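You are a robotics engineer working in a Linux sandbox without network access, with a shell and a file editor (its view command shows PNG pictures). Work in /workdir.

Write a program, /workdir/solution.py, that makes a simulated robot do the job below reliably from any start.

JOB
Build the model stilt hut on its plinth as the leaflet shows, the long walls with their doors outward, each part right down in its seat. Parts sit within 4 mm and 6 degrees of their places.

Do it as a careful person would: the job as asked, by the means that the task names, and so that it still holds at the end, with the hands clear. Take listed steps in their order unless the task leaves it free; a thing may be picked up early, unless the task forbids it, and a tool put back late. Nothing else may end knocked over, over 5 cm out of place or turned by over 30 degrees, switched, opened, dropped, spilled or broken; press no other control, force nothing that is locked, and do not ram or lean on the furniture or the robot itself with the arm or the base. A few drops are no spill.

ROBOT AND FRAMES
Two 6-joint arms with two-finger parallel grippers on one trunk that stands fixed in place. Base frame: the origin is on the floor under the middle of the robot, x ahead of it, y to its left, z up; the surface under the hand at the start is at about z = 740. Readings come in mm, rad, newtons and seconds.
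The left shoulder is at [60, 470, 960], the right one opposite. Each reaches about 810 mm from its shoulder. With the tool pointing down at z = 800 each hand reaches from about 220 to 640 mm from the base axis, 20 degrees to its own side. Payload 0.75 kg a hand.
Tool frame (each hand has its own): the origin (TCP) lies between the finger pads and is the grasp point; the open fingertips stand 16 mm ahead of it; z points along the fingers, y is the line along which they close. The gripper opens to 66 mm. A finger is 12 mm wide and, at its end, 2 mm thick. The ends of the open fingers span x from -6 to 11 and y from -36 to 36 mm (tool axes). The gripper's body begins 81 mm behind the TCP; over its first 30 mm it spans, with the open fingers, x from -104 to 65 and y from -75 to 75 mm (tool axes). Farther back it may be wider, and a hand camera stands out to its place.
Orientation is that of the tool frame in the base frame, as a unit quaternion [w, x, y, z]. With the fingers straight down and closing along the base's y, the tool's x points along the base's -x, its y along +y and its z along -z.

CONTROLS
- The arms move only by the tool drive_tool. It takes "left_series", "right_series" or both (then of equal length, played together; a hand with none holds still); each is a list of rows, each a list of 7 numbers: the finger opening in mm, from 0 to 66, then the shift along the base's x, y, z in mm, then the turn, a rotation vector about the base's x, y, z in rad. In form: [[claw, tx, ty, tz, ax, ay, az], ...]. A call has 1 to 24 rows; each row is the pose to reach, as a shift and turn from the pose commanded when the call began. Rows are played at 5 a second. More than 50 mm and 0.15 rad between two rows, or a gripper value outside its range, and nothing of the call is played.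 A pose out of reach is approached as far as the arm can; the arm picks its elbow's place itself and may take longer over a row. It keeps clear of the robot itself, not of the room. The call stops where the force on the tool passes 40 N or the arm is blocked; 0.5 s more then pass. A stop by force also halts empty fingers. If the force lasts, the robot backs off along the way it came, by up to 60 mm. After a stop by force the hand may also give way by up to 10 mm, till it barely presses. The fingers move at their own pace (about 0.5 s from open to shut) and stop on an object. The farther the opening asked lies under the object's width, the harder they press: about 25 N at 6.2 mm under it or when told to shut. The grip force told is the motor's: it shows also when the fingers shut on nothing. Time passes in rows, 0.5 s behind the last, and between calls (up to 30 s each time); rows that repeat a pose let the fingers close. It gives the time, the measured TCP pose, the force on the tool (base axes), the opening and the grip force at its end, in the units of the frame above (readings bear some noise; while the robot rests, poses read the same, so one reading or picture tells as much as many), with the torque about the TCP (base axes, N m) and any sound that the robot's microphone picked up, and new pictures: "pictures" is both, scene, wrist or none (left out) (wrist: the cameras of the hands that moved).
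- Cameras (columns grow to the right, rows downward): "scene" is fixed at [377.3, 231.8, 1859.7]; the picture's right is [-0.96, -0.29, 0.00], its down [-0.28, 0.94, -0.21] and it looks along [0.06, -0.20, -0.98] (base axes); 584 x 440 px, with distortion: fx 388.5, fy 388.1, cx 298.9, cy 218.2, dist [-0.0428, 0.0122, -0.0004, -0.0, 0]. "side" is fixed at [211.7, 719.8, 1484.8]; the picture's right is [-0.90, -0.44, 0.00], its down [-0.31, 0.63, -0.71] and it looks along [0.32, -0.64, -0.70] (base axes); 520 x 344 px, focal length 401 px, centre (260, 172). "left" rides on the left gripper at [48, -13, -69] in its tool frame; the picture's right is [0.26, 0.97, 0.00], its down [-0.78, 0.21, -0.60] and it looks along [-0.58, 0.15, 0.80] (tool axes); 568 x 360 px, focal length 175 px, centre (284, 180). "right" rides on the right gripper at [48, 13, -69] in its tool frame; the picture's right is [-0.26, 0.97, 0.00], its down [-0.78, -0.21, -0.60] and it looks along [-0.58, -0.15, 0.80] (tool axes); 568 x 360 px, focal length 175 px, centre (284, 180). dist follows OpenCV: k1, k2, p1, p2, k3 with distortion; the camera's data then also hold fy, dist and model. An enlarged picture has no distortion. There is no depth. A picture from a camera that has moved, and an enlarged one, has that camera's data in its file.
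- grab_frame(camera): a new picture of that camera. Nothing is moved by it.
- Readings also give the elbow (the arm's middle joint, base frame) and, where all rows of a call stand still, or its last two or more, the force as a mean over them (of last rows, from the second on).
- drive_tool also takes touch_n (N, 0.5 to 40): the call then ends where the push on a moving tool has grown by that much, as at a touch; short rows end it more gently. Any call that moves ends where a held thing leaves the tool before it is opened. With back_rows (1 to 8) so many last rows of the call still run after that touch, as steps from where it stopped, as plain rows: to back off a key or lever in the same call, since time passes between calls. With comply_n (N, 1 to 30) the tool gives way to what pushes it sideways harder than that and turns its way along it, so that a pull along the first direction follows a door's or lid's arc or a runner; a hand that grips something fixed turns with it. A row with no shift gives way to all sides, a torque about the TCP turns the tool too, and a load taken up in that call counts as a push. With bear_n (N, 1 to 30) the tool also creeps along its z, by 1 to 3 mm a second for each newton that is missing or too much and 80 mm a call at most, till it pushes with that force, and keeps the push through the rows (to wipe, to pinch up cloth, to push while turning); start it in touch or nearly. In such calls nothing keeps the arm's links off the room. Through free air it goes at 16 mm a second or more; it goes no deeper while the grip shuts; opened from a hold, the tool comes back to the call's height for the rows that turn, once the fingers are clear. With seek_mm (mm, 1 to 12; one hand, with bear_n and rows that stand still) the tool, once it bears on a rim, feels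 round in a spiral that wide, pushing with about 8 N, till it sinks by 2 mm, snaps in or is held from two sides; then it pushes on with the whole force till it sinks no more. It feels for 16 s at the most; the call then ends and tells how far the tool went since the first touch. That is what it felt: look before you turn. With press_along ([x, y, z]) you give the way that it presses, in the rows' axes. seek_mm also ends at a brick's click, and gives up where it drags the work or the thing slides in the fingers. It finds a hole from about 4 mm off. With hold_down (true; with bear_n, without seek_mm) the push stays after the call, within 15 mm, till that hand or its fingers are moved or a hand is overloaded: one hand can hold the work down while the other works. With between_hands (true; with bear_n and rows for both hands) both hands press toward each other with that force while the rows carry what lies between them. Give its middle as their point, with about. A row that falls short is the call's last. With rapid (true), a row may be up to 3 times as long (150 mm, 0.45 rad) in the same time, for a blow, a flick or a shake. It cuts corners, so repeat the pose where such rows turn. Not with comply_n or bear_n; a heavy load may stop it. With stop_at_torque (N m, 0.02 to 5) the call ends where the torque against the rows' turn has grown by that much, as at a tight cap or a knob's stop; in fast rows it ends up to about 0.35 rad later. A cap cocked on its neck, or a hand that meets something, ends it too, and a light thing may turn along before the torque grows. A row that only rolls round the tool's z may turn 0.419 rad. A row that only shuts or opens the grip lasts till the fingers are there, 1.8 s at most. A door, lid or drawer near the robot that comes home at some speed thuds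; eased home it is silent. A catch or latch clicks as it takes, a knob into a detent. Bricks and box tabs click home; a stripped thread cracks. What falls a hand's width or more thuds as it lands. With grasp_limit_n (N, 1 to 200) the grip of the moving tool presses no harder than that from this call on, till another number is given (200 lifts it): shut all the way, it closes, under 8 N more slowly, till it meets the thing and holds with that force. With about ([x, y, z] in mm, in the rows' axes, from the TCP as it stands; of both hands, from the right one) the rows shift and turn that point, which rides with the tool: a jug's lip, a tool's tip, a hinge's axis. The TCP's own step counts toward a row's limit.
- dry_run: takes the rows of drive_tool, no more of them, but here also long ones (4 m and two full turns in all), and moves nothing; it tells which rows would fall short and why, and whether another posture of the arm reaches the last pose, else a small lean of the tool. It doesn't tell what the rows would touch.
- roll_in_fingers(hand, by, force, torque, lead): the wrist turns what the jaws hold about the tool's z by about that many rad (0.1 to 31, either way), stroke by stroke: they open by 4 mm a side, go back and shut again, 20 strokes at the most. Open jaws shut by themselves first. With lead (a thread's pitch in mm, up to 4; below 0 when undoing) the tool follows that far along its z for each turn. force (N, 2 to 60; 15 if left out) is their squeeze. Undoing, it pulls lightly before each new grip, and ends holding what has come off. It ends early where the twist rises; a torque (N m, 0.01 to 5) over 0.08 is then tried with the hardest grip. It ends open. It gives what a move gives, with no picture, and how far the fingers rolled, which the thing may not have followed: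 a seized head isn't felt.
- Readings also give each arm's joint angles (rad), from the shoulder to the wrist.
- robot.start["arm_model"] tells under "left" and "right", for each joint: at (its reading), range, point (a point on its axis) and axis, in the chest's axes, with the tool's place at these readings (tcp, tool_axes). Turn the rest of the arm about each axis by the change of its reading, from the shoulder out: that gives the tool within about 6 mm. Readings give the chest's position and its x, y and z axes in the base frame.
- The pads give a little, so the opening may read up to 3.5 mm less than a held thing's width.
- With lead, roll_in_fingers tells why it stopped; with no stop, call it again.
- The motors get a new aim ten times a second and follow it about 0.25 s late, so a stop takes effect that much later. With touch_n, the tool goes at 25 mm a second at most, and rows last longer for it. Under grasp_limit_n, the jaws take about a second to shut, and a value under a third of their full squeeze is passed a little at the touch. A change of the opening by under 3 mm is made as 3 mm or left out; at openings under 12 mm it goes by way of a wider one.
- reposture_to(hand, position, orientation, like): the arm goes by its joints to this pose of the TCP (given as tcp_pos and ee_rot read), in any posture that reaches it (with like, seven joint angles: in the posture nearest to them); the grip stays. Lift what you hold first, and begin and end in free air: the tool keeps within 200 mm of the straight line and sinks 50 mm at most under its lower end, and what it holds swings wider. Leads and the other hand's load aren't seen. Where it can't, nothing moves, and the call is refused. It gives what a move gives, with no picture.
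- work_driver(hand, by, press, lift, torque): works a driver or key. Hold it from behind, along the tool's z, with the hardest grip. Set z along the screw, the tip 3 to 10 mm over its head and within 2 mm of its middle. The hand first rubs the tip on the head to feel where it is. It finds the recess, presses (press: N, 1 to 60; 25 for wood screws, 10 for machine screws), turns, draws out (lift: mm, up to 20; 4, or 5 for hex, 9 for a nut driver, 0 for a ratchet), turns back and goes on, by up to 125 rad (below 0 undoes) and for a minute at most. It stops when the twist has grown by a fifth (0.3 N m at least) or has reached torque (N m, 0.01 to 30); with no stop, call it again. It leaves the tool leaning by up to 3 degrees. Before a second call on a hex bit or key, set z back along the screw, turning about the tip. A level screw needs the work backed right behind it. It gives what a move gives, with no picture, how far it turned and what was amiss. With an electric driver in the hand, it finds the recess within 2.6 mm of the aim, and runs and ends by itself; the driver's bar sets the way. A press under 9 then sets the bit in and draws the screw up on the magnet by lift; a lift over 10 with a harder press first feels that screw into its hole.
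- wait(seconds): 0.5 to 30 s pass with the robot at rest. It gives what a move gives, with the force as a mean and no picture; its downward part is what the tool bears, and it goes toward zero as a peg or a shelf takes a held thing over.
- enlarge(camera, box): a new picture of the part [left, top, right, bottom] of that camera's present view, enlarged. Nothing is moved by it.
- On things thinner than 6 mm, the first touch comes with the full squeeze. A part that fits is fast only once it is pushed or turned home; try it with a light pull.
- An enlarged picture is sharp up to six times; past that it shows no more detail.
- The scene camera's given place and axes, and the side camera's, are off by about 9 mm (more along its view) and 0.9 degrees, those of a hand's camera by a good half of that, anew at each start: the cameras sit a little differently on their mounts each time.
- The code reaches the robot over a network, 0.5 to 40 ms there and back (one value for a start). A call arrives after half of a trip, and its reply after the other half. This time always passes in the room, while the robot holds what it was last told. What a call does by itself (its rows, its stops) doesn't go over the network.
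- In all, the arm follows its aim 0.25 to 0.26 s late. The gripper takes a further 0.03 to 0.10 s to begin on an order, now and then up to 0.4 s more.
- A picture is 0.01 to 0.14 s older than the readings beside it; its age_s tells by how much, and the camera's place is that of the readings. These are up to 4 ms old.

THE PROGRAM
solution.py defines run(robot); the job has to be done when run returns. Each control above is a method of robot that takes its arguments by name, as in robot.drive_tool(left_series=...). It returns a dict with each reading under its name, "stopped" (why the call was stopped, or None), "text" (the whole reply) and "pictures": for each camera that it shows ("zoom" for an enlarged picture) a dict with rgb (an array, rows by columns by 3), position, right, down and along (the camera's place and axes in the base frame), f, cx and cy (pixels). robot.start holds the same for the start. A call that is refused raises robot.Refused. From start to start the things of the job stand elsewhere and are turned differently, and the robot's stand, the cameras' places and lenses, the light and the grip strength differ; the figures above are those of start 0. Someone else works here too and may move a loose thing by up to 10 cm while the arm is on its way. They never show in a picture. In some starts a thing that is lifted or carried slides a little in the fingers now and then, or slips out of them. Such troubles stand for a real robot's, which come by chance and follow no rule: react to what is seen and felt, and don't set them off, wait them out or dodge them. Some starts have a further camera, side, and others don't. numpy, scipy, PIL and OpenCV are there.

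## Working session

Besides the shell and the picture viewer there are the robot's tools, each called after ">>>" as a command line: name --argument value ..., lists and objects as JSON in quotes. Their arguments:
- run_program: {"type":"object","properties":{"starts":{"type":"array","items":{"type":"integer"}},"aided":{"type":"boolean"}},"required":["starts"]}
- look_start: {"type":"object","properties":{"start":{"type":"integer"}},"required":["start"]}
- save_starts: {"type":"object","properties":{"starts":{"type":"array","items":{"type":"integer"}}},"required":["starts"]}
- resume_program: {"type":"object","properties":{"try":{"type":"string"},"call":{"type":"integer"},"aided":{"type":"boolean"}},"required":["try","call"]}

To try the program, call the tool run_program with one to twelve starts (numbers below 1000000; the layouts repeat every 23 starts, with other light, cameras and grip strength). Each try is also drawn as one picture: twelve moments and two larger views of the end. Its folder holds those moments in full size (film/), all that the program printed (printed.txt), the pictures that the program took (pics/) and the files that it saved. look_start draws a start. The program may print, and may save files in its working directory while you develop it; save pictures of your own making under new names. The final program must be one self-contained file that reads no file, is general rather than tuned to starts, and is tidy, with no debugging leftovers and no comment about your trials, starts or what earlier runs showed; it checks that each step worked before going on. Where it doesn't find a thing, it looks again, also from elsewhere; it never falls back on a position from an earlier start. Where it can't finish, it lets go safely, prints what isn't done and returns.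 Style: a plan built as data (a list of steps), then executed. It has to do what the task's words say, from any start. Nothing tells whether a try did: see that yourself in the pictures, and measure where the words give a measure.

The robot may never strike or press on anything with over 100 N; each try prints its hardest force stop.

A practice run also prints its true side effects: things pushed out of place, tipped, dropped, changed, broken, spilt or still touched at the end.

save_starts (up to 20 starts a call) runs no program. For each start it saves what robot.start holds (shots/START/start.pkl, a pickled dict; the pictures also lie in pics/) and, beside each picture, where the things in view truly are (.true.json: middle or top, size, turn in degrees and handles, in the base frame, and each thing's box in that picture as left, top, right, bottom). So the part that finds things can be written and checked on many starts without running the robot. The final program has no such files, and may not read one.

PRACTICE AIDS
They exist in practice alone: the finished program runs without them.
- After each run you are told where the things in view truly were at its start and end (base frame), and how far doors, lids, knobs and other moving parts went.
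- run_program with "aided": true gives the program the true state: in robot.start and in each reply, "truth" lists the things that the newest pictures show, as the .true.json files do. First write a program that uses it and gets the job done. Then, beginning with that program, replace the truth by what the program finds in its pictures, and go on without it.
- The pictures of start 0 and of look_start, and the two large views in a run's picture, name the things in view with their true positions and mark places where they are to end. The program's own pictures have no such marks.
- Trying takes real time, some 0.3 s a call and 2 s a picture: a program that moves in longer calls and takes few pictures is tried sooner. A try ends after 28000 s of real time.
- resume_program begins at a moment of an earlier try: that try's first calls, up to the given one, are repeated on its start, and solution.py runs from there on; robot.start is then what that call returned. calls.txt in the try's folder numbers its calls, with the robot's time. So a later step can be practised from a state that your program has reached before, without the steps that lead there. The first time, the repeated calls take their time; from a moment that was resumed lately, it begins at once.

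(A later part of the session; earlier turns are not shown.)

```bash
cd /workdir && cat dev/m5_find.py dev/m7_site.py
```

```text
from m3_kit import *
from m4_vision import *
# ---------------------------------------------------------------- finding things in a picture


def camera_pose(picture):
    axes = np.array([picture["right"], picture["down"], picture["along"]]).T
    return pose(picture["position"], Rotation.from_matrix(axes).as_matrix())


def stitch(whole, tiles):
    """One large picture from enlarged parts of a view, all as bright as the whole view."""
    f = max(tile["f"] for tile in tiles)
    spans = [(np.array([[0, 0], t["rgb"].shape[1::-1]]) - (t["cx"], t["cy"])) * f / t["f"] for t in tiles]
    low, high = np.floor(np.min(spans, (0, 1))), np.ceil(np.max(spans, (0, 1)))
    size = tuple(int(n) for n in high - low)

    def lay(picture, layer):
        scale = f / picture["f"]
        shift = -low - 0.5 - scale * (np.array([picture["cx"], picture["cy"]]) - 0.5)
        return cv2.warpAffine(layer, np.c_[scale * np.eye(2), shift], size, flags=cv2.INTER_CUBIC)

    guide = lay(whole, whole["rgb"])
    rgb, best = guide.copy(), np.zeros(size[::-1], np.uint8)
    for tile in tiles:
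        rows, columns = np.indices(tile["rgb"].shape[:2])
        depth = np.minimum(np.minimum(rows, rows[::-1]), np.minimum(columns, columns[:, ::-1]))
        laid, inner = lay(tile, tile["rgb"]), lay(tile, np.clip(depth - 2, 0, 255).astype(np.uint8))
        fair = (inner > 0) & (guide[..., 1] > 40)
        gain = np.median(guide[fair][::7] / (laid[fair][::7] + 0.5), axis=0) if fair.any() else 1.0
        rgb[inner > best] = np.clip(laid[inner > best] * gain, 0, 255)
        best = np.maximum(best, inner)
    return dict(rgb=rgb, f=f, cx=-low[0], cy=-low[1])


def tint_of(colour):
    """Redness, blueness and brightness, as logarithms."""
    log = np.log(np.asarray(colour, np.float32) + DARK_LEVEL)
    return np.stack([log[..., 0] - log[..., 1], log[..., 2] - log[..., 1], log[..., 1]], -1)


def misfit(gap, width, shade, shine):
    """The squared size of a difference of tints, where so much shade and shine cost nothing."""
    too_far = np.maximum(0, np.maximum(gap[..., 2] - shine, -gap[..., 2] - shade))
    return (gap[..., 0] ** 2 + gap[..., 1] ** 2) / width ** 2 + (too_far / 0.06) ** 2


class Tints:
    """How much each pixel of a shot looks like each material, from -1 to 1, judged against the table's colour."""

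    def __init__(self, shot, distance):
        self.shot, self.distance, self.maps = shot, distance, {}
        self.step = max(1, round(1.6 * shot.f / distance))
        tint = tint_of(cv2.resize(shot.rgb, None, fx=1 / self.step, fy=1 / self.step, interpolation=cv2.INTER_AREA))
        spots = shot.project([(x, y, TABLE_Z) for x in range(320, 800, 10) for y in range(-520, 520, 10)])
        cells = self.cells(spots[shot.holds(spots, 4)], tint.shape)
        v, u = np.indices(tint.shape[:2], np.float32) / tint.shape[1] - 0.4
        terms = np.stack([np.ones_like(u), u, v, u * u, u * v, v * v], -1)
        samples, at, trend = tint[cells], terms[cells], np.zeros((6, 3))
        greyish = (abs(samples[:, :2] - tint_of(PALETTE[0])[:2]).max(1) < 0.13) & (samples[:, 2] > 4.3)
        level = np.median(samples[greyish], axis=0) if greyish.any() else tint_of(PALETTE[0])
        for width in (0.05, 0.035, 0.025, 0.02):
            weight = np.exp(-0.5 * np.square((samples - level - at @ trend) / (width, width, 4 * width)).sum(1))[:, None]
            trend = np.linalg.solve(at.T @ (weight * at) + 0.1 * np.eye(6), at.T @ (weight * (samples - level)))
        self.tint = tint - level - terms @ trend.astype(np.float32)
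        self.unlike_table = misfit(self.tint, 0.025, 0.6, 0.05)
        self.open = np.ones(tint.shape[:2], np.float32)
        self.maps[MATERIALS.index("white")] = self.whiteness()

    def cells(self, pixels, shape):
        cells = np.rint((pixels + 0.5) / self.step - 0.5).astype(int)
        return np.clip(cells[..., 1], 0, shape[0] - 1), np.clip(cells[..., 0], 0, shape[1] - 1)

    def whiteness(self):
        """White is brighter than the table or, in the shade, warmer than the table's shadows."""
        red, blue, bright = self.tint.transpose(2, 0, 1)
        apart = (red - blue + np.where(bright > 0, 0.6, 0.14) * bright - 0.04) / 0.035
        plain = np.minimum((0.3 - (red - blue) - 0.3 * np.maximum(bright, 0)) / 0.05, (0.12 - abs(red + blue + 0.02)) / 0.04)
        return np.clip(np.minimum(np.maximum(apart, -0.6), np.minimum(plain, (bright + 0.9) / 0.2)), -1, 1)

    def likeness(self, material):
        if material not in self.maps:
            own = tint_of(PALETTE[material]) - tint_of(PALETTE[0])
            unlike = misfit(self.tint - own, 0.05 + 0.2 * norm(own[:2]), 0.75, 0.2 if PALETTE[material, 1] > 100 else 0.4)
            self.maps[material] = np.clip(np.minimum(1.2 - unlike / 4, (self.unlike_table - unlike - 1) / 3), -1, 1)
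        return self.maps[material]

    def cover(self, bodies, table):
        """Leaves out the pixels that these bodies account for, and trusts those off the table by half."""
        shown, eye = np.zeros(self.open.shape, np.uint8), inverse(self.shot.frame.world)
        solids = [(apply(body.world, solid.corners), solid.material) for body in bodies for solid in body.shape.solids]
        for corners, material in sorted(solids, key=lambda item: item[0][:, 2].max()):
            corners = apply(eye, corners)
            if corners[:, 2].min() > 5:
                cells = np.rint((self.shot.pixels(corners) + 0.5) / self.step - 0.5).astype(np.int32)
                cv2.fillConvexPoly(shown, cv2.convexHull(cells), material)
        pixels = (np.indices(shown.shape)[::-1].reshape(2, -1).T + 0.5) * self.step - 0.5
        ground = apply(inverse(table.world), self.shot.on_level(pixels, TABLE_Z))
        self.open[:] = np.where((abs(ground) < table.shape.high + 5).all(1), 1, 0.5).reshape(shown.shape)
        for material in np.unique(shown[shown > 0]):
            there = shown == material
            zone = cv2.dilate(there.astype(np.uint8), np.ones((3, 3))) > 0
            usual = np.median(self.tint[there], axis=0)
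            width = max(0.04, 2.5 * np.median(np.linalg.norm((self.tint[there] - usual)[:, :2], axis=1)))
            novel = np.clip(misfit(self.tint[zone] - usual, width, 0.8, 0.45) / 3 - 1, 0, 1)
            self.open[zone] = np.minimum(self.open[zone], novel * (MATERIALS[material] not in ("paper", "black")))

    def read(self, materials, pixels):
        """Likeness at pixels (tries x points x 2) to the material of each point; 0 where nothing can be told."""
        rows, columns = self.cells(pixels, self.tint.shape)
        out = np.zeros(rows.shape, np.float32)
        for material in np.unique(materials):
            some = materials == material
            out[:, some] = self.likeness(material)[rows[:, some], columns[:, some]]
        return out * self.open[rows, columns] * self.shot.holds(pixels)

    def table_pose(self):
        """The pose of the table top, from the near side of the largest patch of its colour."""
        bare = cv2.morphologyEx((self.unlike_table < 3).astype(np.uint8), cv2.MORPH_OPEN, np.ones((3, 3)))
        _, labels, stats, _ = cv2.connectedComponentsWithStats(bare, connectivity=4)
        rows, columns = np.nonzero(labels == 1 + stats[1:, cv2.CC_STAT_AREA].argmax())
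        points = self.shot.on_level((np.c_[columns, rows] + 0.5) * self.step - 0.5, TABLE_Z)
        yaw = (cv2.minAreaRect(points[:, :2].astype(np.float32))[2] * DEG + math.pi / 4) % (math.pi / 2) - math.pi / 4

        def rim(axis, outermost):
            flat = points @ rot_z(yaw)
            strips = flat[:, 1 - axis] // 40
            return np.array([strip[outermost(strip[:, axis])] for strip in (flat[strips == s] for s in np.unique(strips))])

        near = rim(0, np.argmin)
        runs = near[len(near) // 3:] - near[:-(len(near) // 3)]
        yaw -= np.median(np.arctan2(runs[:, 0], runs[:, 1]))
        middle = np.mean([np.median(rim(1, outermost)[:, 1]) for outermost in (np.argmin, np.argmax)])
        return upright(0, 0, TABLE_Z, yaw) @ pose((np.median(rim(0, np.argmin)[:, 0]) + SHAPES["table"].high[0], middle, 0))


class Stamp:
    """The pixels that a body covers in a shot and those just round it, with their materials."""

    def __init__(self, shot, body, others=(), count=500):
        self.anchor = shot.project(apply(body.world, body.shape.core))
        corners = shot.project(apply(body.world, body.shape.corners))
        low, high = corners.min(0), corners.max(0)
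        pitch = math.sqrt(cv2.contourArea(cv2.convexHull(corners.astype(np.float32))) / count * 2.5) + 1e-3
        pitch = max(pitch, (high - low).max() / 60)
        grid = np.stack(np.meshgrid(*(np.arange(a - 2.2 * pitch, b + 2.2 * pitch, pitch) for a, b in zip(low, high))), -1)
        pixels = grid.reshape(-1, 2)
        alone = Hits(shot, [body], pixels)
        hits = Hits(shot, [body] + [o for o in others if o is not body], pixels) if others else alone
        inside = (hits.body == 0) & (shot.holds(pixels) if others else True)
        self.in_view = inside.sum() / ((alone.body == 0).sum() + 1e-9)
        self.materials = hits.material[inside]
        counts = np.bincount(self.materials, minlength=1)
        self.main, self.weights = counts.argmax(), 1 / np.sqrt(counts[self.materials] + 0.1 * counts.max())
        round_it = cv2.dilate(inside.reshape(grid.shape[:2]).astype(np.uint8), np.ones((3, 3))).ravel() > 0
        self.inner, self.outer = pixels[inside] - self.anchor, pixels[round_it & (hits.material <= 0)] - self.anchor

    def scores(self, tints, anchors):
        """How well the colours fit with the body's middle at these pixels."""
        inner = tints.read(self.materials, anchors[:, None] + self.inner)
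        outer = tints.read(np.full(len(self.outer), self.main), anchors[:, None] + self.outer)
        return inner @ self.weights / (self.weights.sum() + 1e-9) - np.maximum(outer, 0).sum(1) / (len(self.outer) + 1e-9)


def likely_poses(tints, kind, rests, spots, count):
    """The poses whose colours fit best, of a thing in any of these resting poses over any of these points."""
    shot, shape, found = tints.shot, SHAPES[kind], []
    promise = cv2.dilate(cv2.blur(tints.likeness(shape.solids[0].material) * tints.open, (3, 3)), np.ones((11, 11)))
    for rest in rests:
        middle = apply(rest, shape.core)
        points = spots + (0, 0, middle[2] - TABLE_Z)
        anchors = shot.project(points)
        hopeful = (promise[tints.cells(anchors, promise.shape)] > 0.4) & shot.holds(anchors)
        points, anchors = points[hopeful], anchors[hopeful]
        blocks = np.unique(points // (tints.distance / 8.5), axis=0, return_inverse=True)[1].ravel()
        turns = int(np.clip(1.25 * np.linalg.norm((apply(rest, shape.corners) - middle)[:, :2], axis=1).max(), 16, 48)) // 4 * 4
        needed = turns // 2 if kind in TWOFOLD and rest[2, 2] > 0.99 else turns
        for block, turn in itertools.product(np.unique(blocks), range(needed)):
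            rows = np.flatnonzero(blocks == block)
            centred = upright(0, 0, 0, 2 * math.pi * turn / turns) @ shifted(rest, -middle)
            stamp = Stamp(shot, Body(kind, shape, shifted(centred, points[rows].mean(0))), count=250)
            scores = stamp.scores(tints, anchors[rows])
            found += [(scores[i], shifted(centred, points[rows[i]])) for i in np.argsort(-scores)[:12] if scores[i] > 0.1]
    found.sort(key=lambda item: -item[0])
    kept = []
    for score, place in found:
        rivals = [other for other in kept if norm(apply(other, shape.core) - apply(place, shape.core)) < 0.4 * shape.radius]
        if len(rivals) < 4 and all(norm(other[:3, :3] - place[:3, :3]) > 0.7 for other in rivals):
            kept.append(place)
            if len(kept) == count:
                break
    return kept
from m6_arm import *
from tracing import note, show  # dev
# ---------------------------------------------------------------- what stands where


class Trouble(Exception):
    """Things aren't as they should be; the step has to begin again."""


def planar(body, shift, turn, rise=0.05, lean=0.05):
    """Covariance, in a body's own axes, of sliding and turning on a level surface."""
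    axes = np.kron(np.eye(2), body.world[:3, :3])
    return axes.T @ spread(shift, turn, rise, lean) @ axes


def footprint(body):
    return cv2.convexHull(body.corners[:, :2].astype(np.float32))


class Site:
    """The table and the things on it, as the cameras show them."""

    def __init__(self, robot):
        self.robot, self.lenses = robot, robot.start["pictures"]
        self.scene = Frame(camera_pose(self.lenses["scene"]))
        self.table = Body("table", SHAPES["table"], upright(570, 0, TABLE_Z))
        self.things, self.refuted, self.suspects = [], [], []

    def named(self, *kinds):
        return [thing for thing in self.things if thing.name in kinds]

    @property
    def plinth(self):
        return self.named("plinth")[0]

    def enlarge(self, camera, middle, zoom):
        size = np.array(self.lenses[camera]["rgb"].shape[1::-1])
        part = np.rint(size / zoom).astype(int)
        corner = np.clip(np.rint(middle - part / 2).astype(int), 0, size - part)
        return self.robot.enlarge(camera=camera, box=[*corner.tolist(), *(corner + part).tolist()])["pictures"]["zoom"]

    def panorama(self, camera, frame):
        """The tints of a sharp picture of as much of the table as a camera has in view."""
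        whole = self.robot.grab_frame(camera=camera)["pictures"][camera]
        shot, distance = Shot(whole, frame), 1.1 * (frame.world[2, 3] - TABLE_Z)
        zoom = float(np.clip(distance / shot.f, 2, 3.5))
        area = [(x, y, 0) for x in range(-340, 341, 20) for y in range(-700, 701, 20)]
        wanted = shot.project(apply(self.table.world, area + [(x, y, 260) for x in (200, 280) for y in range(-300, 301, 20)]))
        pitch = 0.9 * shot.size / zoom
        wanted = wanted[shot.holds(wanted, 0.05 * shot.size * (frame is not self.scene))]
        cells = np.unique((wanted - wanted.min(0)) // pitch, axis=0)
        tiles = [self.enlarge(camera, wanted.min(0) + (cell + 0.5) * pitch, zoom) for cell in cells]
        return Tints(Shot(stitch(whole, tiles), frame), distance)

    def spots(self, pitch, anywhere):
        """Points all over the table before the leaflet; if anywhere, also on the things that stand there."""
        spots = apply(self.table.world, [(x, y, 0) for x in range(-296, 297, pitch) for y in range(-600, 601, pitch)])
        for leaflet in self.named("leaflet"):
            x, y, _ = apply(inverse(leaflet.world), spots).T
            spots = spots[(x < 0) | (abs(y) > leaflet.shape.high[1])]
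        if not anywhere:
            return spots
        relief = Relief([thing for thing in self.things if thing.name != "leaflet"])
        levels = [np.c_[spots[:, :2], relief.heights(spots, margin)] for margin in (0, 14)]
        return np.vstack([levels[0], levels[1][levels[1][:, 2] > levels[0][:, 2] + 8]])

    def rate(self, tints, body):
        """Fits a body to the picture and tells how well its edges and colours agree, up to 2."""
        others = [thing for thing in self.things if thing is not body] + [self.table]
        doubt = planar(body, 4, 6) if body.parent is None else spread(0.5, 0.1, 0.05, 2)
        fit = Fit([(tints.shot, [body])], {body: doubt}, others).search((3.0,), 300, 150).settle((6, 3))
        stamp = Stamp(tints.shot, body, others)
        return (fit.support(body)[0] + float(stamp.scores(tints, stamp.anchor[None])[0])) * min(1.0, 0.3 + stamp.in_view)

    def lacking(self, kind):
        return KIT.get(kind, 1) - len(self.named(kind))

    def find(self, tints, kind, anyhow=False, hidden_by=()):
        """Adds the missing things of a kind that the picture shows standing on the table or, if anyhow, resting in any way."""
        while self.lacking(kind):
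            tints.cover(self.things + list(hidden_by), self.table)
            rests = RESTS[kind] if anyhow else [STANDING]
            spots = self.spots(8 if kind == "plinth" else 4, anyhow)
            places = likely_poses(tints, kind, rests, spots, 3 + 2 * len(rests) + 3 * self.lacking(kind))
            if kind == "flag":
                places += [place @ upright(0, 0, 0, turn * DEG) for place in places[:1] for turn in range(15, 360, 15) if place[2, 2] > 0.99]
            if not self.adopt(tints, kind, [Body(kind, SHAPES[kind], place) for place in places], 0.85):
                return

    def find_in_rack(self, tints):
        for rack in self.named("rack") if self.lacking("stilt") else ():
            tints.cover([], self.table)
            self.adopt(tints, "stilt", [Body("stilt", SHAPES["stilt"], pose((46 * i, 0, RACK_FLOOR)), rack) for i in range(-2, 3)], 0.7)

    def adopt(self, tints, kind, hopefuls, least):
        """Takes the best rated of some bodies for real, as many as are missing; tells whether it took any."""
        rated = sorted(((self.rate(tints, body), body) for body in hopefuls), key=lambda item: -item[0])
        note(kind, [(round(r, 2), *b.world[:3, 3].round().astype(int).tolist(), round(lean_of(b.world) / DEG)) for r, b in rated[:self.lacking(kind) + 2]])  # dev
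        before = len(self.things)
        for rating, body in rated:
            if rating > max(least, 0.7 * rated[0][0]) and self.lacking(kind) and not self.clashes(body):
                self.things.append(body)
                body.sure = rating > least + 0.45
                body.rating = rating  # dev
        return len(self.things) > before

    def clashes(self, body):
        """Whether a body would be where another one is, or where a closer look has shown none."""
        own, bottom = footprint(body), body.corners[:, 2].min()
        rivals = [other for other in self.things if not body.rides_on(other) and other.corners[:, 2].max() > bottom + 12]
        overlaps = (cv2.intersectConvexConvex(own, footprint(other))[0] / cv2.contourArea(own) for other in rivals)
        return (max(overlaps, default=0) > (0.15 if bottom < TABLE_Z + 10 else 0.6)
                or any(other.name == body.name and abs(other.corners - body.corners).max() < 5 for other in self.refuted))

    def forget(self, body):
        self.things = [thing for thing in self.things if not thing.rides_on(body)]

    def follow_plinth(self, tints):
        """Finds the plinth again, with what stands on it, if it has been moved."""
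        plinth, given = self.plinth, self.plinth.local
        tints.cover([], self.table)
        best = self.rate(tints, plinth), plinth.local
        for plinth.local in likely_poses(tints, "plinth", [STANDING], self.spots(8, False), 8) if best[0] < 1.4 else ():
            best = max(best, (self.rate(tints, plinth), plinth.local), key=lambda item: item[0])
        note("  plinth", best[0], gap_between(given, best[1]) * [1, 1, 1, 57, 57, 57])  # dev
        plinth.local = best[1] if norm(best[1][:3, 3] - given[:3, 3]) > 3 else given

    def check(self, tints):
        """Follows the things off the plinth, and forgets those that the picture doesn't bear out."""
        tints.cover([], self.table)
        for thing in [thing for thing in self.things if thing.name != "leaflet" and not thing.rides_on(self.plinth)]:
            given, corners = thing.local, thing.corners
            hidden = Stamp(tints.shot, thing, self.things).in_view < 0.5
            rating = self.rate(tints, thing) + 0.2 * (thing.parent is not None)
            if hidden or abs(thing.corners - corners).max() < 4:
                thing.local = given
            if rating < 0.8 and not hidden:
                note("  gone", thing.name, thing.world[:3, 3], rating)  # dev
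                self.forget(thing)
            elif rating < 1.1:
                thing.sure = False

    def complete(self, tints, hidden_by=()):
        """Looks for all that is missing."""
        self.find(tints, "rack", False, hidden_by)
        self.find_in_rack(tints)
        for kind in KIT:
            self.find(tints, kind, True, hidden_by)
        show("review", Fit([(tints.shot, self.things + [self.table])], {}).settle((3,)))  # dev

    @property
    def whole(self):
        return not any(map(self.lacking, KIT))

    def find_leaflet(self, shot):
        """Tries the stand all along the back of the table and keeps the place where its rim shows best."""
        leaflet = Body("leaflet", SHAPES["leaflet"], self.table.world @ upright(90, 0, 0))
        corners = leaflet.shape.solids[0].corners[[0, 3, 7, 4]]
        rim = np.concatenate([np.linspace(a, b, 40)[2:-2] for a, b in zip(corners, np.roll(corners, -1, 0))]).reshape(4, -1, 3)
        places = [self.table.world @ upright(x, y, 0, yaw * DEG)
                  for x in range(20, 170, 5) for y in range(-250, 251, 6) for yaw in range(-6, 7, 2)]
        pixels = shot.project(np.einsum("nij,skj->nski", np.array(places), np.c_["-1", rim, np.ones((4, 36, 1))])[..., :3])
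        across = unit(pixels[:, :, -1:] - pixels[:, :, :1])[..., ::-1] * (1, -1)
        slopes = [look_up(image, pixels.reshape(len(places), -1, 2)).reshape(-1, 4, 36, 3) for image in shot.slope(3.0)[:2]]
        change = np.linalg.norm(slopes[0] * across[..., :1] + slopes[1] * across[..., 1:], axis=-1)
        scores = np.sqrt((change / (change + 0.1)).mean(2) + 0.05).sum(1)
        results = []
        for i in np.argsort(-scores)[:12]:
            leaflet.local = places[i]
            fit = Fit([(shot, [leaflet])], {leaflet: planar(leaflet, 4, 1)}, self.things + [self.table]).settle((8, 4))
            results.append((fit.support(leaflet)[0] + scores[i], leaflet.local))
        note("leaflet", [(round(float(r), 2), *m[:2, 3].round().tolist()) for r, m in results[:5]])  # dev
        leaflet.local = max(results, key=lambda item: item[0])[1]
        self.things.append(leaflet)

    def level_camera(self, shot):
        """Corrects the scene camera's height and lean by the known sizes of the things, which all stand on the table."""
        things = [thing for thing in self.things if thing.name != "leaflet"]
        free = {thing: planar(thing, 15, 2) for thing in things if thing.parent is None}
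        free[self.scene] = planar(self.scene, 0.1, 0.01, 10, 0.7)
        Fit([(shot, things)], free, self.things + [self.table]).settle((6, 3, 3))

    def first_survey(self):
        tints = self.panorama("scene", self.scene)
        self.table.local = tints.table_pose()
        for kind in ("plinth", "rack"):
            self.find(tints, kind)
        if self.lacking("plinth"):
            raise Trouble("the plinth isn't to be seen")
        self.level_camera(tints.shot)
        self.table.local = tints.table_pose()
        self.find_leaflet(tints.shot)
        self.find_in_rack(tints)
        for kind in KIT:
            if kind != "stilt":
                self.find(tints, kind)
        self.level_camera(tints.shot)
        self.table.local = tints.table_pose()
        show("survey", Fit([(tints.shot, self.things + [self.table])], {}).settle((3,)))  # dev

    def hand_shot(self, arm, target=None, zoom=1.0):
        """A picture from a hand's camera, enlarged round a point if one is given."""
        if target is None:
            reply = self.robot.grab_frame(camera=arm.name)  # dev
            gap = gap_between(arm.shoulder @ arm.kinematics.forward(arm.q) @ arm.truth.given_mount, camera_pose(reply["pictures"][arm.name]))  # dev
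            note("  crept", gap * [1, 1, 1, 57, 57, 57], arm.name + "_tcp_pos" in reply and np.subtract(reply[arm.name + "_tcp_pos"], arm.reply[arm.name + "_tcp_pos"]))  # dev
            return Shot(reply["pictures"][arm.name], arm.camera)  # dev
            return Shot(self.robot.grab_frame(camera=arm.name)["pictures"][arm.name], arm.camera)
        middle = Shot(self.lenses[arm.name], arm.camera).project(target)
        return Shot(self.enlarge(arm.name, middle, zoom), arm.camera)

    def sight_fingers(self, arm):
        """Finds how the camera sits on the hand from the outline of the fingers."""
        shot = self.hand_shot(arm, apply(arm.hand.world, (0, 0, 0)), 2.0)
        free = {arm.camera: arm.truth.doubt(None) + spread(0.3, 0.1)}
        fit = Fit([(shot, arm.fingers)], free, [self.table]).search((12.0, 6.0, 3.0)).settle((8, 4, 3))
        support = fit.support(*arm.fingers)[0]
        show("fingers", fit)  # dev
        if support > 0.6:
            arm.truth.learn(None, *fit.evidence(arm.camera, spread(0.15, 0.1)))
        arm.update()
        return support > 0.6

    def sight_room(self, arm):
        """Finds where a hand truly is from the things that its camera sees."""
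        shot, best = self.hand_shot(arm), (0.0, None)
        things, doubt = [thing for thing in self.things if thing.name != "leaflet"], arm.truth.doubt(arm.q) + spread(1, 0.3)
        given, random = arm.camera.world, np.random.default_rng(1)
        for attempt in range(8):
            shot.frame = Frame(given @ nudge(random.multivariate_normal(np.zeros(6), doubt) * (attempt > 0)))
            fit = Fit([(shot, things)], {shot.frame: doubt}, self.things + arm.fingers + [self.table])
            support, count = fit.search((8.0, 5.0, 3.0)).settle((10, 4, 3)).support(*things)
            if support > best[0] and count > 60:
                best = support, fit.evidence(shot.frame, spread(0.4, 0.08))
            if best[0] > 0.68:
                break
        show("room", fit)  # dev
        note("room", attempt, round(best[0], 2), best[1] and twist_between(given, best[1][0]) * [1, 1, 1, 57, 57, 57])  # dev
        if best[0] > 0.55:
            arm.truth.learn(arm.q, *best[1])
        arm.update()
        return best[0] > 0.55
```

```bash
cd /workdir && cat dev/m8_plan.py dev/m10_choose.py
```

```text
from m7_site import *
# ---------------------------------------------------------------- room for the hand

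FINGER_RINGS = [(16, -2.6, 7.3, 0.2, 1.75), (-24, -16.1, 16.5, 0.2, 19.5), (-52, -27, 27, 0.2, 29), (-78, -25, 25, 0.2, 39)]
REACH = 597.0
SPARE_ANGLE = np.array([0.07, 0.04, 0.07, 0.07, 0.07, 0.07])


def skin(x0, x1, y0, y1, z0, z1, pitch):
    """Points all over a box."""
    lines = [np.linspace(a, b, math.ceil(abs(b - a) / pitch) + 1) for a, b in ((x0, x1), (y0, y1), (z0, z1))]
    points = np.stack(np.meshgrid(*lines), -1).reshape(-1, 3)
    on_face = ((points == (x0, y0, z0)) | (points == (x1, y1, z1)))[:, :2 + (z0 != z1)]
    return points[on_face.any(1)]


def finger_points():
    rings, heights = np.array(FINGER_RINGS[::-1]), (16, 13, 9, 5, 0, -5, -11, -17, -24, -31, -38, -45, -52, -60, -69, -78)
    one = np.vstack([skin(*(np.interp(z, rings[:, 0], column) for column in rings.T[1:]), z, z, 6 - z / 12) for z in heights])
    return np.vstack([one, one * (1, -1, 1)])


def palm_points(side):
    boxes = [(-32, 28, -79, 79, -108, -78), (28, 64, -13 * side - 13, -13 * side + 13, -97, -70),
             (-112, -58, -27, 27, -139, -99), (-58, 22, -34, 34, -139, -108), (-34, 34, -38, 38, -235, -139)]
    return np.vstack([skin(*b, 16 if b[5] > -139 else 25) for b in boxes])


FINGER_POINTS, PALM_POINTS = finger_points(), {side: palm_points(side) for side in BOTH}


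def placed_fingers(tools, openings):
    apart = np.sign(FINGER_POINTS[:, 1:2]) * (np.reshape(openings, (-1, 1)) / 2 * tools[:, :3, 1])[:, None]
    return placed(tools, FINGER_POINTS) + apart


def forearms(arm, tools):
    """Points along the forearm for each tool pose."""
    wrist, lift = tools[:, :3, 3] - HAND_LENGTH * tools[:, :3, 2], arm.truth.joints(tools)[:, 1:2]
    outward, (a, _, b) = unit((wrist - arm.shoulder[:3, 3]) * (1, 1, 0)), UPPER_ARM
    elbow = arm.shoulder[:3, 3] + outward * (a * np.cos(lift) + b * np.sin(lift)) + UP * (b * np.cos(lift) - a * np.sin(lift))
    return np.linspace(wrist, elbow, 10, axis=1)


def hand_lift(relief, arm, tools, openings, margin):
    """By how much a hand has to rise from each pose to keep a margin from everything."""
    return np.max([relief.lift(placed_fingers(tools, openings), margin, 1.0), relief.lift(forearms(arm, tools), 44, 45),
                   relief.lift(placed(tools, PALM_POINTS[arm.side]), 8 if margin < 4 else 12, 2 + margin)], axis=0)


def strain(arm, tools, caution=1.0):
    """The cost of tool poses to an arm: infinite out of reach, high near the ends of the joints' ranges."""
    q = arm.truth.joints(tools) + arm.truth.zero
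    room = np.minimum(q - LOWEST, HIGHEST - q)
    room[..., 4] = np.minimum(room[..., 4], q[..., 4] - 0.15)
    wrist = tools[..., :2, 3] - HAND_LENGTH * tools[..., :2, 2] - arm.shoulder[:2, 3]
    cost = 1.5 * np.exp(-np.maximum(room, 0) / 0.17).sum(-1) + 0.5 * (np.arccos(np.clip(-tools[..., 2, 2], -1, 1)) / (45 * DEG)) ** 2
    return np.where((room > caution * SPARE_ANGLE).all(-1) & (np.linalg.norm(wrist, axis=-1) > 170), cost, np.inf)


def raised(tools, heights):
    tools = tools.copy()
    tools[..., 2, 3] += heights
    return tools


def lifted(arm, tool, height):
    """A tool pose raised, and drawn toward the shoulder as far as it takes to keep it in reach."""
    tool = raised(tool, height)
    wrist = tool[:3, 3] - HAND_LENGTH * tool[:3, 2] - arm.truth.shoulder[:3, 3]
    excess = norm(wrist[:2]) - math.sqrt(REACH ** 2 - wrist[2] ** 2)
    return shifted(tool, -max(excess, 0) * unit(wrist * (1, 1, 0)))


def rate_tools(arm, relief, tools, openings, rise, spare=0.0, caution=1.0):
    """Costs of tool poses that the hand has to leave straight upward, and how far above each it may have to stay."""
    keys = np.round(np.c_[tools.reshape(-1, 16), openings] + 0.00123, 2)
    first, back = np.unique(keys, axis=0, return_index=True, return_inverse=True)[1:]
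    tools, openings, back = tools[first], np.minimum(openings[first], WIDEST), back.ravel()
    cost, lift = np.maximum(strain(arm, tools, caution), strain(arm, raised(tools, rise), caution)), np.zeros(len(tools))
    rows = np.flatnonzero(np.isfinite(cost))
    extra = np.full(len(tools), np.inf)
    for margin, penalty in ((0, 4.0), (1, 2.5), (2, 1.2), (4, 0.4), (7, 0.0))[2 * (caution == 1):]:
        needed = np.maximum(hand_lift(relief, arm, tools[rows], openings[rows], margin), 0)
        rows, needed = rows[needed <= spare], needed[needed <= spare]
        price = penalty + 0.5 * (needed > 0) + 1.5 * needed / max(spare, 1)
        better = price < extra[rows]
        extra[rows[better]], lift[rows[better]] = price[better], needed[better]
    return (cost + extra)[back], lift[back]


# ---------------------------------------------------------------- grasps

TILTS = np.array([0, 12, 23, 32, 40, 46, 51, 57]) * DEG
PAD = np.array([(2.35 + x - 0.06 * (16 - z), 0, z) for z in np.arange(-5, 16, 2.0) for x in np.arange(-11, 12, 2.0)
                if abs(x) < 5 + 0.28 * (16 - z)])
TIP, PAD_MIDDLE = np.array([2.35, 0, 16]), np.array([1.5, 0, 7])


def grip(axis, x, y, z, yaw=0.0):
    """A box of a part whose two faces across this axis take the finger pads."""
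    low, high = np.array([(-r, r) if np.isscalar(r) else r for r in (x, y, z)], float).T
    return upright(0, 0, 0, yaw) @ pose((low + high) / 2), (high - low) / 2, axis


GRIPS = dict(
    stilt=[grip(1, 5.6, 6.95, (22, 66), i * 15 * DEG) for i in range(12)],
    flag=[grip(1, 5.6, 6.9, (22, 60), i * 15 * DEG) for i in range(12)],
    beam=[grip(0, 8.95, 45, (0, BEAM_TOP))] + [grip(2, 8.95, y, (0, BEAM_TOP)) for y in (22, (34, 56.6), (-56.6, -34))],
    deck=[grip(1, 60, 28.15, (0, DECK_TOP))],
    wall=[grip(1, 29, 7.05, (0, WALL_TOP))] + [grip(2, x, 7.05, (0, WALL_TOP)) for x in (22, (34, 53.9), (-53.9, -34))]
    + [grip(1, x, (-7.05, 10.55), (0, 46)) for x in ((42, 53.9), (-53.9, -42))],
    end=[grip(axis, 6.95, 20.65, (0, 49)) for axis in range(3)],
    railing=[grip(0, 5.85, 45, (24.1, 31.8)), grip(2, 5.85, 45, (0, 31.8)), grip(0, 8, 45, (0, 7.6))],
    roof=[grip(1, 27.6, 6.8, (33.9, 44.4)), grip(0, 27.85, 14, (0, 29)), grip(2, 27.6, 6.8, (0, 44.4))],
    boat=[grip(1, 20, 13, (0, 14.1)), grip(0, 13.8, 7.8, (14.1, 23.2)), grip(2, 13.8, 7.8, (0, 23.2))],
    stairs=[grip(0, 15, (-13, 30.2), (0, 29.6)), grip(0, 15, (4.5, 30.2), (20, 49.3))]
    + [grip(1, 15, (-30.2 + 8.66 * i, 30.2), (9.87 * i, 9.87 * (i + 1))) for i in (2, 3, 4)])


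def poses_of(positions, rotations):
    poses = np.tile(np.eye(4), (len(positions), 1, 1))
    poses[:, :3, :3], poses[:, :3, 3] = rotations, positions
    return poses


def on_faces(kind, rest, centre, half, axis):
    """Tool poses with the pads on two faces of a resting part, with their widths and costs."""
    level = unit(np.cross(centre[:3, axis], UP))
    length, height = abs(level @ centre[:3, :3]) @ half, abs(centre[2, :3]) @ half
    bites = sorted({min(bite, 2 * height - 1.2) for bite in (9, 15, 24, 38)})
    steps = np.linspace(-1, 1, 2 * int(length // 11) + 1) * (length - 7) * (length >= 11)
    for tilt, way in itertools.product(np.union1d(-TILTS, TILTS), BOTH):
        closing = way * centre[:3, axis]
        ahead = math.sin(tilt) * level + math.cos(tilt) * np.cross(centre[:3, axis], level)
        rotation = np.array([np.cross(closing, ahead), closing, ahead]).T
        lowest = (rotation @ TIP)[2] - 5 * abs(rotation[2, 0])
        spots = np.array([centre[:3, 3] + (step - rotation @ (2, 0, 8) @ level) * level + (height - bite - lowest) * UP
                          for step in steps for bite in bites])
        tools = poses_of(spots - np.outer((spots - centre[:3, 3]) @ closing, closing), rotation)
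        pads = placed(tools, PAD)
        on = (abs(placed(inverse(centre), pads)) <= half + 1e-6).all(-1)
        area = 4.0 * on.sum(1)
        touch = (pads * on[..., None]).sum(1) / (on.sum(1)[:, None] + 1e-9)
        lever = np.linalg.norm(touch - apply(rest, SHAPES[kind].centre), axis=1)
        cost = 70 / (area + 1) + (lever / 36) ** 2
        yield tools[area > 30], np.full(len(tools), 2 * half[axis])[area > 30], cost[area > 30]


def clear_of_itself(kind, place, tools, openings):
    """Whether the hand can come down on a part at a place and leave it upward, for tool poses in the part's frame."""
    part, tools = Body(kind, SHAPES[kind], place), place @ tools
    relief = Relief([part], np.rint(part.middle[:2] - 120), (240, 240))
    return (relief.lift(placed_fingers(tools, openings), 0, 0.5) < 0) & (relief.lift(placed(tools, PALM_POINTS[1]), 8, 4) < 0)


class Grasps:
    """Ways to hold a part: tool poses in its frame, widths, costs and the tool poses in which the fingers close."""

    def __init__(self, kind, tools, widths, costs, entries=None):
        self.kind, self.tools, self.widths, self.costs = kind, tools, widths, costs
        self.entries = tools if entries is None else entries

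    @classmethod
    def of(cls, kind, rests, slant=0.2):
        """The grasps from above on a part in any of these resting poses, on faces that slant no more than so much."""
        found = [(inverse(rest) @ tools, widths, costs) for rest in rests for centre, half, axis in GRIPS[kind]
                 if abs((rest @ centre)[2, axis]) < slant for tools, widths, costs in on_faces(kind, rest, rest @ centre, half, axis)]
        return cls(kind, *(np.concatenate(column) for column in zip((np.zeros((0, 4, 4)), [], []), *found)))

    def __len__(self):
        return len(self.tools)

    def some(self, rows):
        return Grasps(self.kind, self.tools[rows], self.widths[rows], self.costs[rows], self.entries[rows])

    def priced(self, extra):
        return Grasps(self.kind, self.tools, self.widths, self.costs + extra, self.entries).some(np.isfinite(extra))

    def joined(self, others):
        columns = zip(*((g.tools, g.widths, g.costs, g.entries) for g in [self, *others]))
        return Grasps(self.kind, *map(np.concatenate, columns))

    def varied(self):
        """The cheapest grasp of each orientation."""
        order = np.argsort(self.costs)
        firsts = np.unique(np.round(self.tools[order, :3, :3] + 0.00123, 2), axis=0, return_index=True)[1]
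        return self.some(order[np.sort(firsts)[:60]])

    def suited(self, rest, slant=0.2):
        """Those that can take the part or put it down in this resting pose."""
        heights = (rest @ self.tools)[:, 2]
        level = self.some((abs(heights[:, 1]) < slant) & (heights[:, 2] < -math.cos(62 * DEG)))
        return level.some(clear_of_itself(self.kind, rest, level.tools, level.widths + 2.4))

    def leaned(self, place, angle):
        """The narrow ones, begun with the hand leaning across the part, which then tips into the closing fingers."""
        narrow = self.some(self.widths < 30)
        tools = place @ narrow.tools
        turned = np.array([rot(angle * unit(np.cross(tool[:3, 1], UP))) @ tool[:3, :3] for tool in tools]).reshape(-1, 3, 3)
        entries = inverse(place) @ poses_of(tools[:, :3, 3] + (tools[:, :3, :3] - turned) @ PAD_MIDDLE, turned)
        leaned = Grasps(self.kind, narrow.tools, narrow.widths, narrow.costs + 1 + 5 * abs(angle), entries)
        return leaned.some(clear_of_itself(self.kind, place, entries, narrow.widths + 9))


POINTINGS = np.array([rot_z(heading * DEG) @ rot_y(math.pi - tilt * DEG) @ rot_z(roll * DEG) for tilt in (0, 15, 28, 40)
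                      for heading in range(0, 360, 20 if tilt else 360) for roll in range(0, 360, 30)])


def pointing_at(point):
    """Tool poses of many orientations with the shut fingertips at a point."""
    return poses_of(point - POINTINGS @ TIP, POINTINGS)
from m9_hand import *
# ---------------------------------------------------------------- choosing how to carry a part

Carry = collections.namedtuple("Carry", "cost hand part grasp entry width place seat")
NO_CARRY = Carry(np.inf, *[None] * 7)
RELAY_COST, AWKWARD = 3.0, 8.0


def cheapest(carries):
    return min(carries, key=lambda carry: carry.cost, default=NO_CARRY)


def carry_by(cost, hand, part, grasps, row, place, seat=None):
    return Carry(cost, hand, part, grasps.tools[row], grasps.entries[row], grasps.widths[row], place, seat)


@functools.cache
def upright_grasps(kind):
    return Grasps.of(kind, [STANDING]).suited(STANDING)


def grasps_between(kind, first, second):
    """The grasps that take a part as it lies at a first pose and put it down as at a second."""
    if max(lean_of(first), lean_of(second)) < 8 * DEG:
        return upright_grasps(kind)
    return Grasps.of(kind, [first, second], 0.5).suited(first, 0.5).suited(second)


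@functools.cache
def stopovers(kind):
    """The resting poses from which a part can be stood upright, with the carries that takes and the grasps for the first."""
    found, waiting = [(STANDING, 0, upright_grasps(kind))], dict(enumerate(RESTS[kind][1:]))
    for goal, carries, _ in found:
        for i, rest in list(waiting.items()):
            grasps = grasps_between(kind, rest, goal)
            if len(grasps):
                found.append((waiting.pop(i), carries + 1, grasps.varied()))
    return found


class Planner:
    def __init__(self, site, hands):
        self.site, self.hands, self.whim = site, hands, 0.0
        self.random = np.random.default_rng(0)

    def takes(self, part, rest, relief, leaning):
        """For each hand that has any, the priced grasps that take a part from where it is and can put it down in a resting pose."""
        grasps = grasps_between(part.name, part.world, rest)
        if leaning:
            grasps = grasps.joined([grasps.leaned(part.world, angle * DEG) for angle in (-18, -10, 10, 18)])
        costs = {hand: rate_tools(hand, relief, part.world @ grasps.entries, grasps.widths + 9, 30)[0] for hand in self.hands if len(grasps)}
        return {hand: grasps.priced(cost + self.whim * self.random.random(len(cost))) for hand, cost in costs.items() if np.isfinite(cost).any()}

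    def seatings(self, hand, relief, seat, tools, widths, caution=1.0):
        """For each of some grasps: the cost of seating a part with it, the variant of the seat, and the height to let go at."""
        tools = (self.site.plinth.world @ np.array(seat.variants))[:, None] @ tools
        rated = rate_tools(hand, relief, tools.reshape(-1, 4, 4), np.tile(widths + 5, len(tools)), seat.depth + 12, seat.spare, caution)
        costs, lifts = (a.reshape(len(tools), -1) for a in rated)
        variants = costs.argmin(0)
        return costs.min(0), variants, lifts[variants, np.arange(len(variants))]

    def free_places(self, part, rest, avoid=(), count=6000):
        """Poses in which a part could rest on the table, well clear of all else."""
        x, y, yaw = self.random.uniform((-280, -480, -math.pi), (120, 480, math.pi), (count, 3)).T
        middle = apply(rest, part.shape.core) * (1, 1, 0) + (0, 0, TABLE_Z)
        places = poses_of(np.c_[x, y, 0 * x], Rotation.from_rotvec(np.outer(yaw, UP)).as_matrix()) @ shifted(rest, -middle)
        places = self.site.table.world @ places[placed(places, part.shape.corners)[..., 0].min(1) > SHAPES["table"].low[0] + 15]
        relief = Relief([thing for thing in self.site.things if thing is not part] + list(avoid))
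        return places[relief.heights(placed(places, part.shape.start[::2]), 12).max(1) < TABLE_Z + 1][:1200]

    def best_at(self, places, relief, options):
        """For each place, the cheapest of the hands' grasps there: its cost, hand and row. Without a relief only reach counts."""
        best = np.full((3, len(places)), np.inf)
        for hand, grasps in options.items():
            tools = places[:, None] @ grasps.tools
            costs = strain(hand, tools) + grasps.costs
            rows = np.nonzero(np.isfinite(costs) & (costs <= np.sort(costs, axis=1)[:, :6][:, -1:]))
            if relief and len(rows[0]):
                costs[:] = np.inf
                costs[rows] = grasps.costs[rows[1]] + rate_tools(hand, relief, tools[rows], grasps.widths[rows[1]] + 9, 30)[0]
            better = costs.min(1) < best[0]
            best[:, better] = np.array([costs.min(1), np.full(len(places), self.hands.index(hand)), costs.argmin(1)])[:, better]
        return best

    def relay(self, part, rest, relief, takes, gives, avoid):
        """The best carry that puts a part down where a hand can take it again with one of the grasps that it gives on with."""
        places = self.free_places(part, rest, avoid)
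        rough = self.best_at(places, None, takes)[0] + self.best_at(places, None, gives)[0]
        places = places[np.argsort(rough)[:min(150, np.isfinite(rough).sum())]]
        first, second = self.best_at(places, relief, takes), self.best_at(places, relief, gives)
        costs = first[0] + second[0]
        if not np.isfinite(costs).any():
            return NO_CARRY
        i = costs.argmin()
        hand = self.hands[int(first[1, i])]
        return carry_by(costs[i], hand, part, takes[hand], int(first[2, i]), places[i])

    def relays(self, part, relief, finals, leaning, limit=np.inf, avoid=()):
        """The best carry under a limit of cost that begins to stand a part where a hand can take it with a final grasp."""
        best, last = NO_CARRY, min(grasps.costs.min() for grasps in finals.values())
        for rest, carries, onward in stopovers(part.name)[:1 if lean_of(part.world) < 8 * DEG else None]:
            gives, later = ({hand: onward for hand in self.hands}, last + 2 * RELAY_COST * carries) if carries else (finals, 0)
            takes = {hand: grasps.varied() for hand, grasps in self.takes(part, rest, relief, leaning).items()}
            least = sum(min((grasps.costs.min() for grasps in side.values()), default=np.inf) for side in (takes, gives))
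            if least + later + RELAY_COST < min(limit, best.cost):
                carry = self.relay(part, rest, relief, takes, gives, avoid)
                best = cheapest([best, carry._replace(cost=carry.cost + later + RELAY_COST)])
        return best

    def toward(self, seat, parts):
        """The best next carry toward filling a seat with one of these parts."""
        best, reliefs = NO_CARRY, {part: self.hands[0].relief(part) for part in parts}
        for leaning in (False, True):
            for part, relief in reliefs.items():
                for hand, grasps in self.takes(part, STANDING, relief, leaning).items():
                    costs, variants, _ = self.seatings(hand, relief, seat, grasps.tools, grasps.widths)
                    row = (costs + grasps.costs).argmin()
                    best = cheapest([best, carry_by(costs[row] + grasps.costs[row], hand, part, grasps, row, seat.variants[variants[row]], seat)])
            for part, relief in reliefs.items() if best.cost > RELAY_COST + 1 else ():
                grasps = upright_grasps(seat.kind)
                finals = {hand: grasps.priced(self.seatings(hand, relief, seat, grasps.tools, grasps.widths)[0]) for hand in self.hands}
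                finals = {hand: grasps.varied() for hand, grasps in finals.items() if len(grasps)}
                if finals:
                    best = cheapest([best, self.relays(part, relief, finals, leaning, best.cost)])
            if best.cost < AWKWARD:
                break
        return best

    def aside(self, part, avoid=()):
        """The best carry that takes a part off where it is."""
        finals = {hand: upright_grasps(part.name).varied() for hand in self.hands}
        avoid = [*avoid, Body(part.name, part.shape, part.world)]
        return self.relays(part, self.hands[0].relief(part), finals, True, avoid=avoid)

    def refuge(self, hand):
        """The best free place for what a hand holds."""
        part, relief, options = hand.held, hand.relief(), []
        for rest in RESTS[part.name]:
            places = self.free_places(part, rest)[:400]
            costs = rate_tools(hand, relief, places @ inverse(part.local), np.full(len(places), hand.width + 9), 45, 10.0)[0]
            costs += 3 * (rest is not STANDING) + np.linalg.norm(places[:, :2, 3] - part.middle[:2], axis=1) / 200
            options.append((costs.min(), places[costs.argmin()]))
        cost, place = min(options, key=lambda option: option[0])
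        if np.isinf(cost):
            raise Trouble(f"there is no place to put the {part.name} down")
        return place

    def pointing(self, points, backs, opening, rise):
        """The hand and tool pose that best have the fingertips at any of some points, or so far back from them."""
        tools = np.concatenate([pointing_at(point) @ pose((0, 0, -back)) for point in points for back in backs])
        relief, away = self.hands[0].relief(), np.tile(np.repeat(backs, len(POINTINGS)), len(points)) / 60
        costs = [rate_tools(hand, relief, tools, np.full(len(tools), opening), rise)[0] + away for hand in self.hands]
        costs = np.array(costs) + (0.2 + self.whim) * self.random.random((len(costs), len(tools)))
        hand, row = np.unravel_index(costs.argmin(), costs.shape)
        return (self.hands[hand], tools[row]) if np.isfinite(costs.min()) else (None, None)
```

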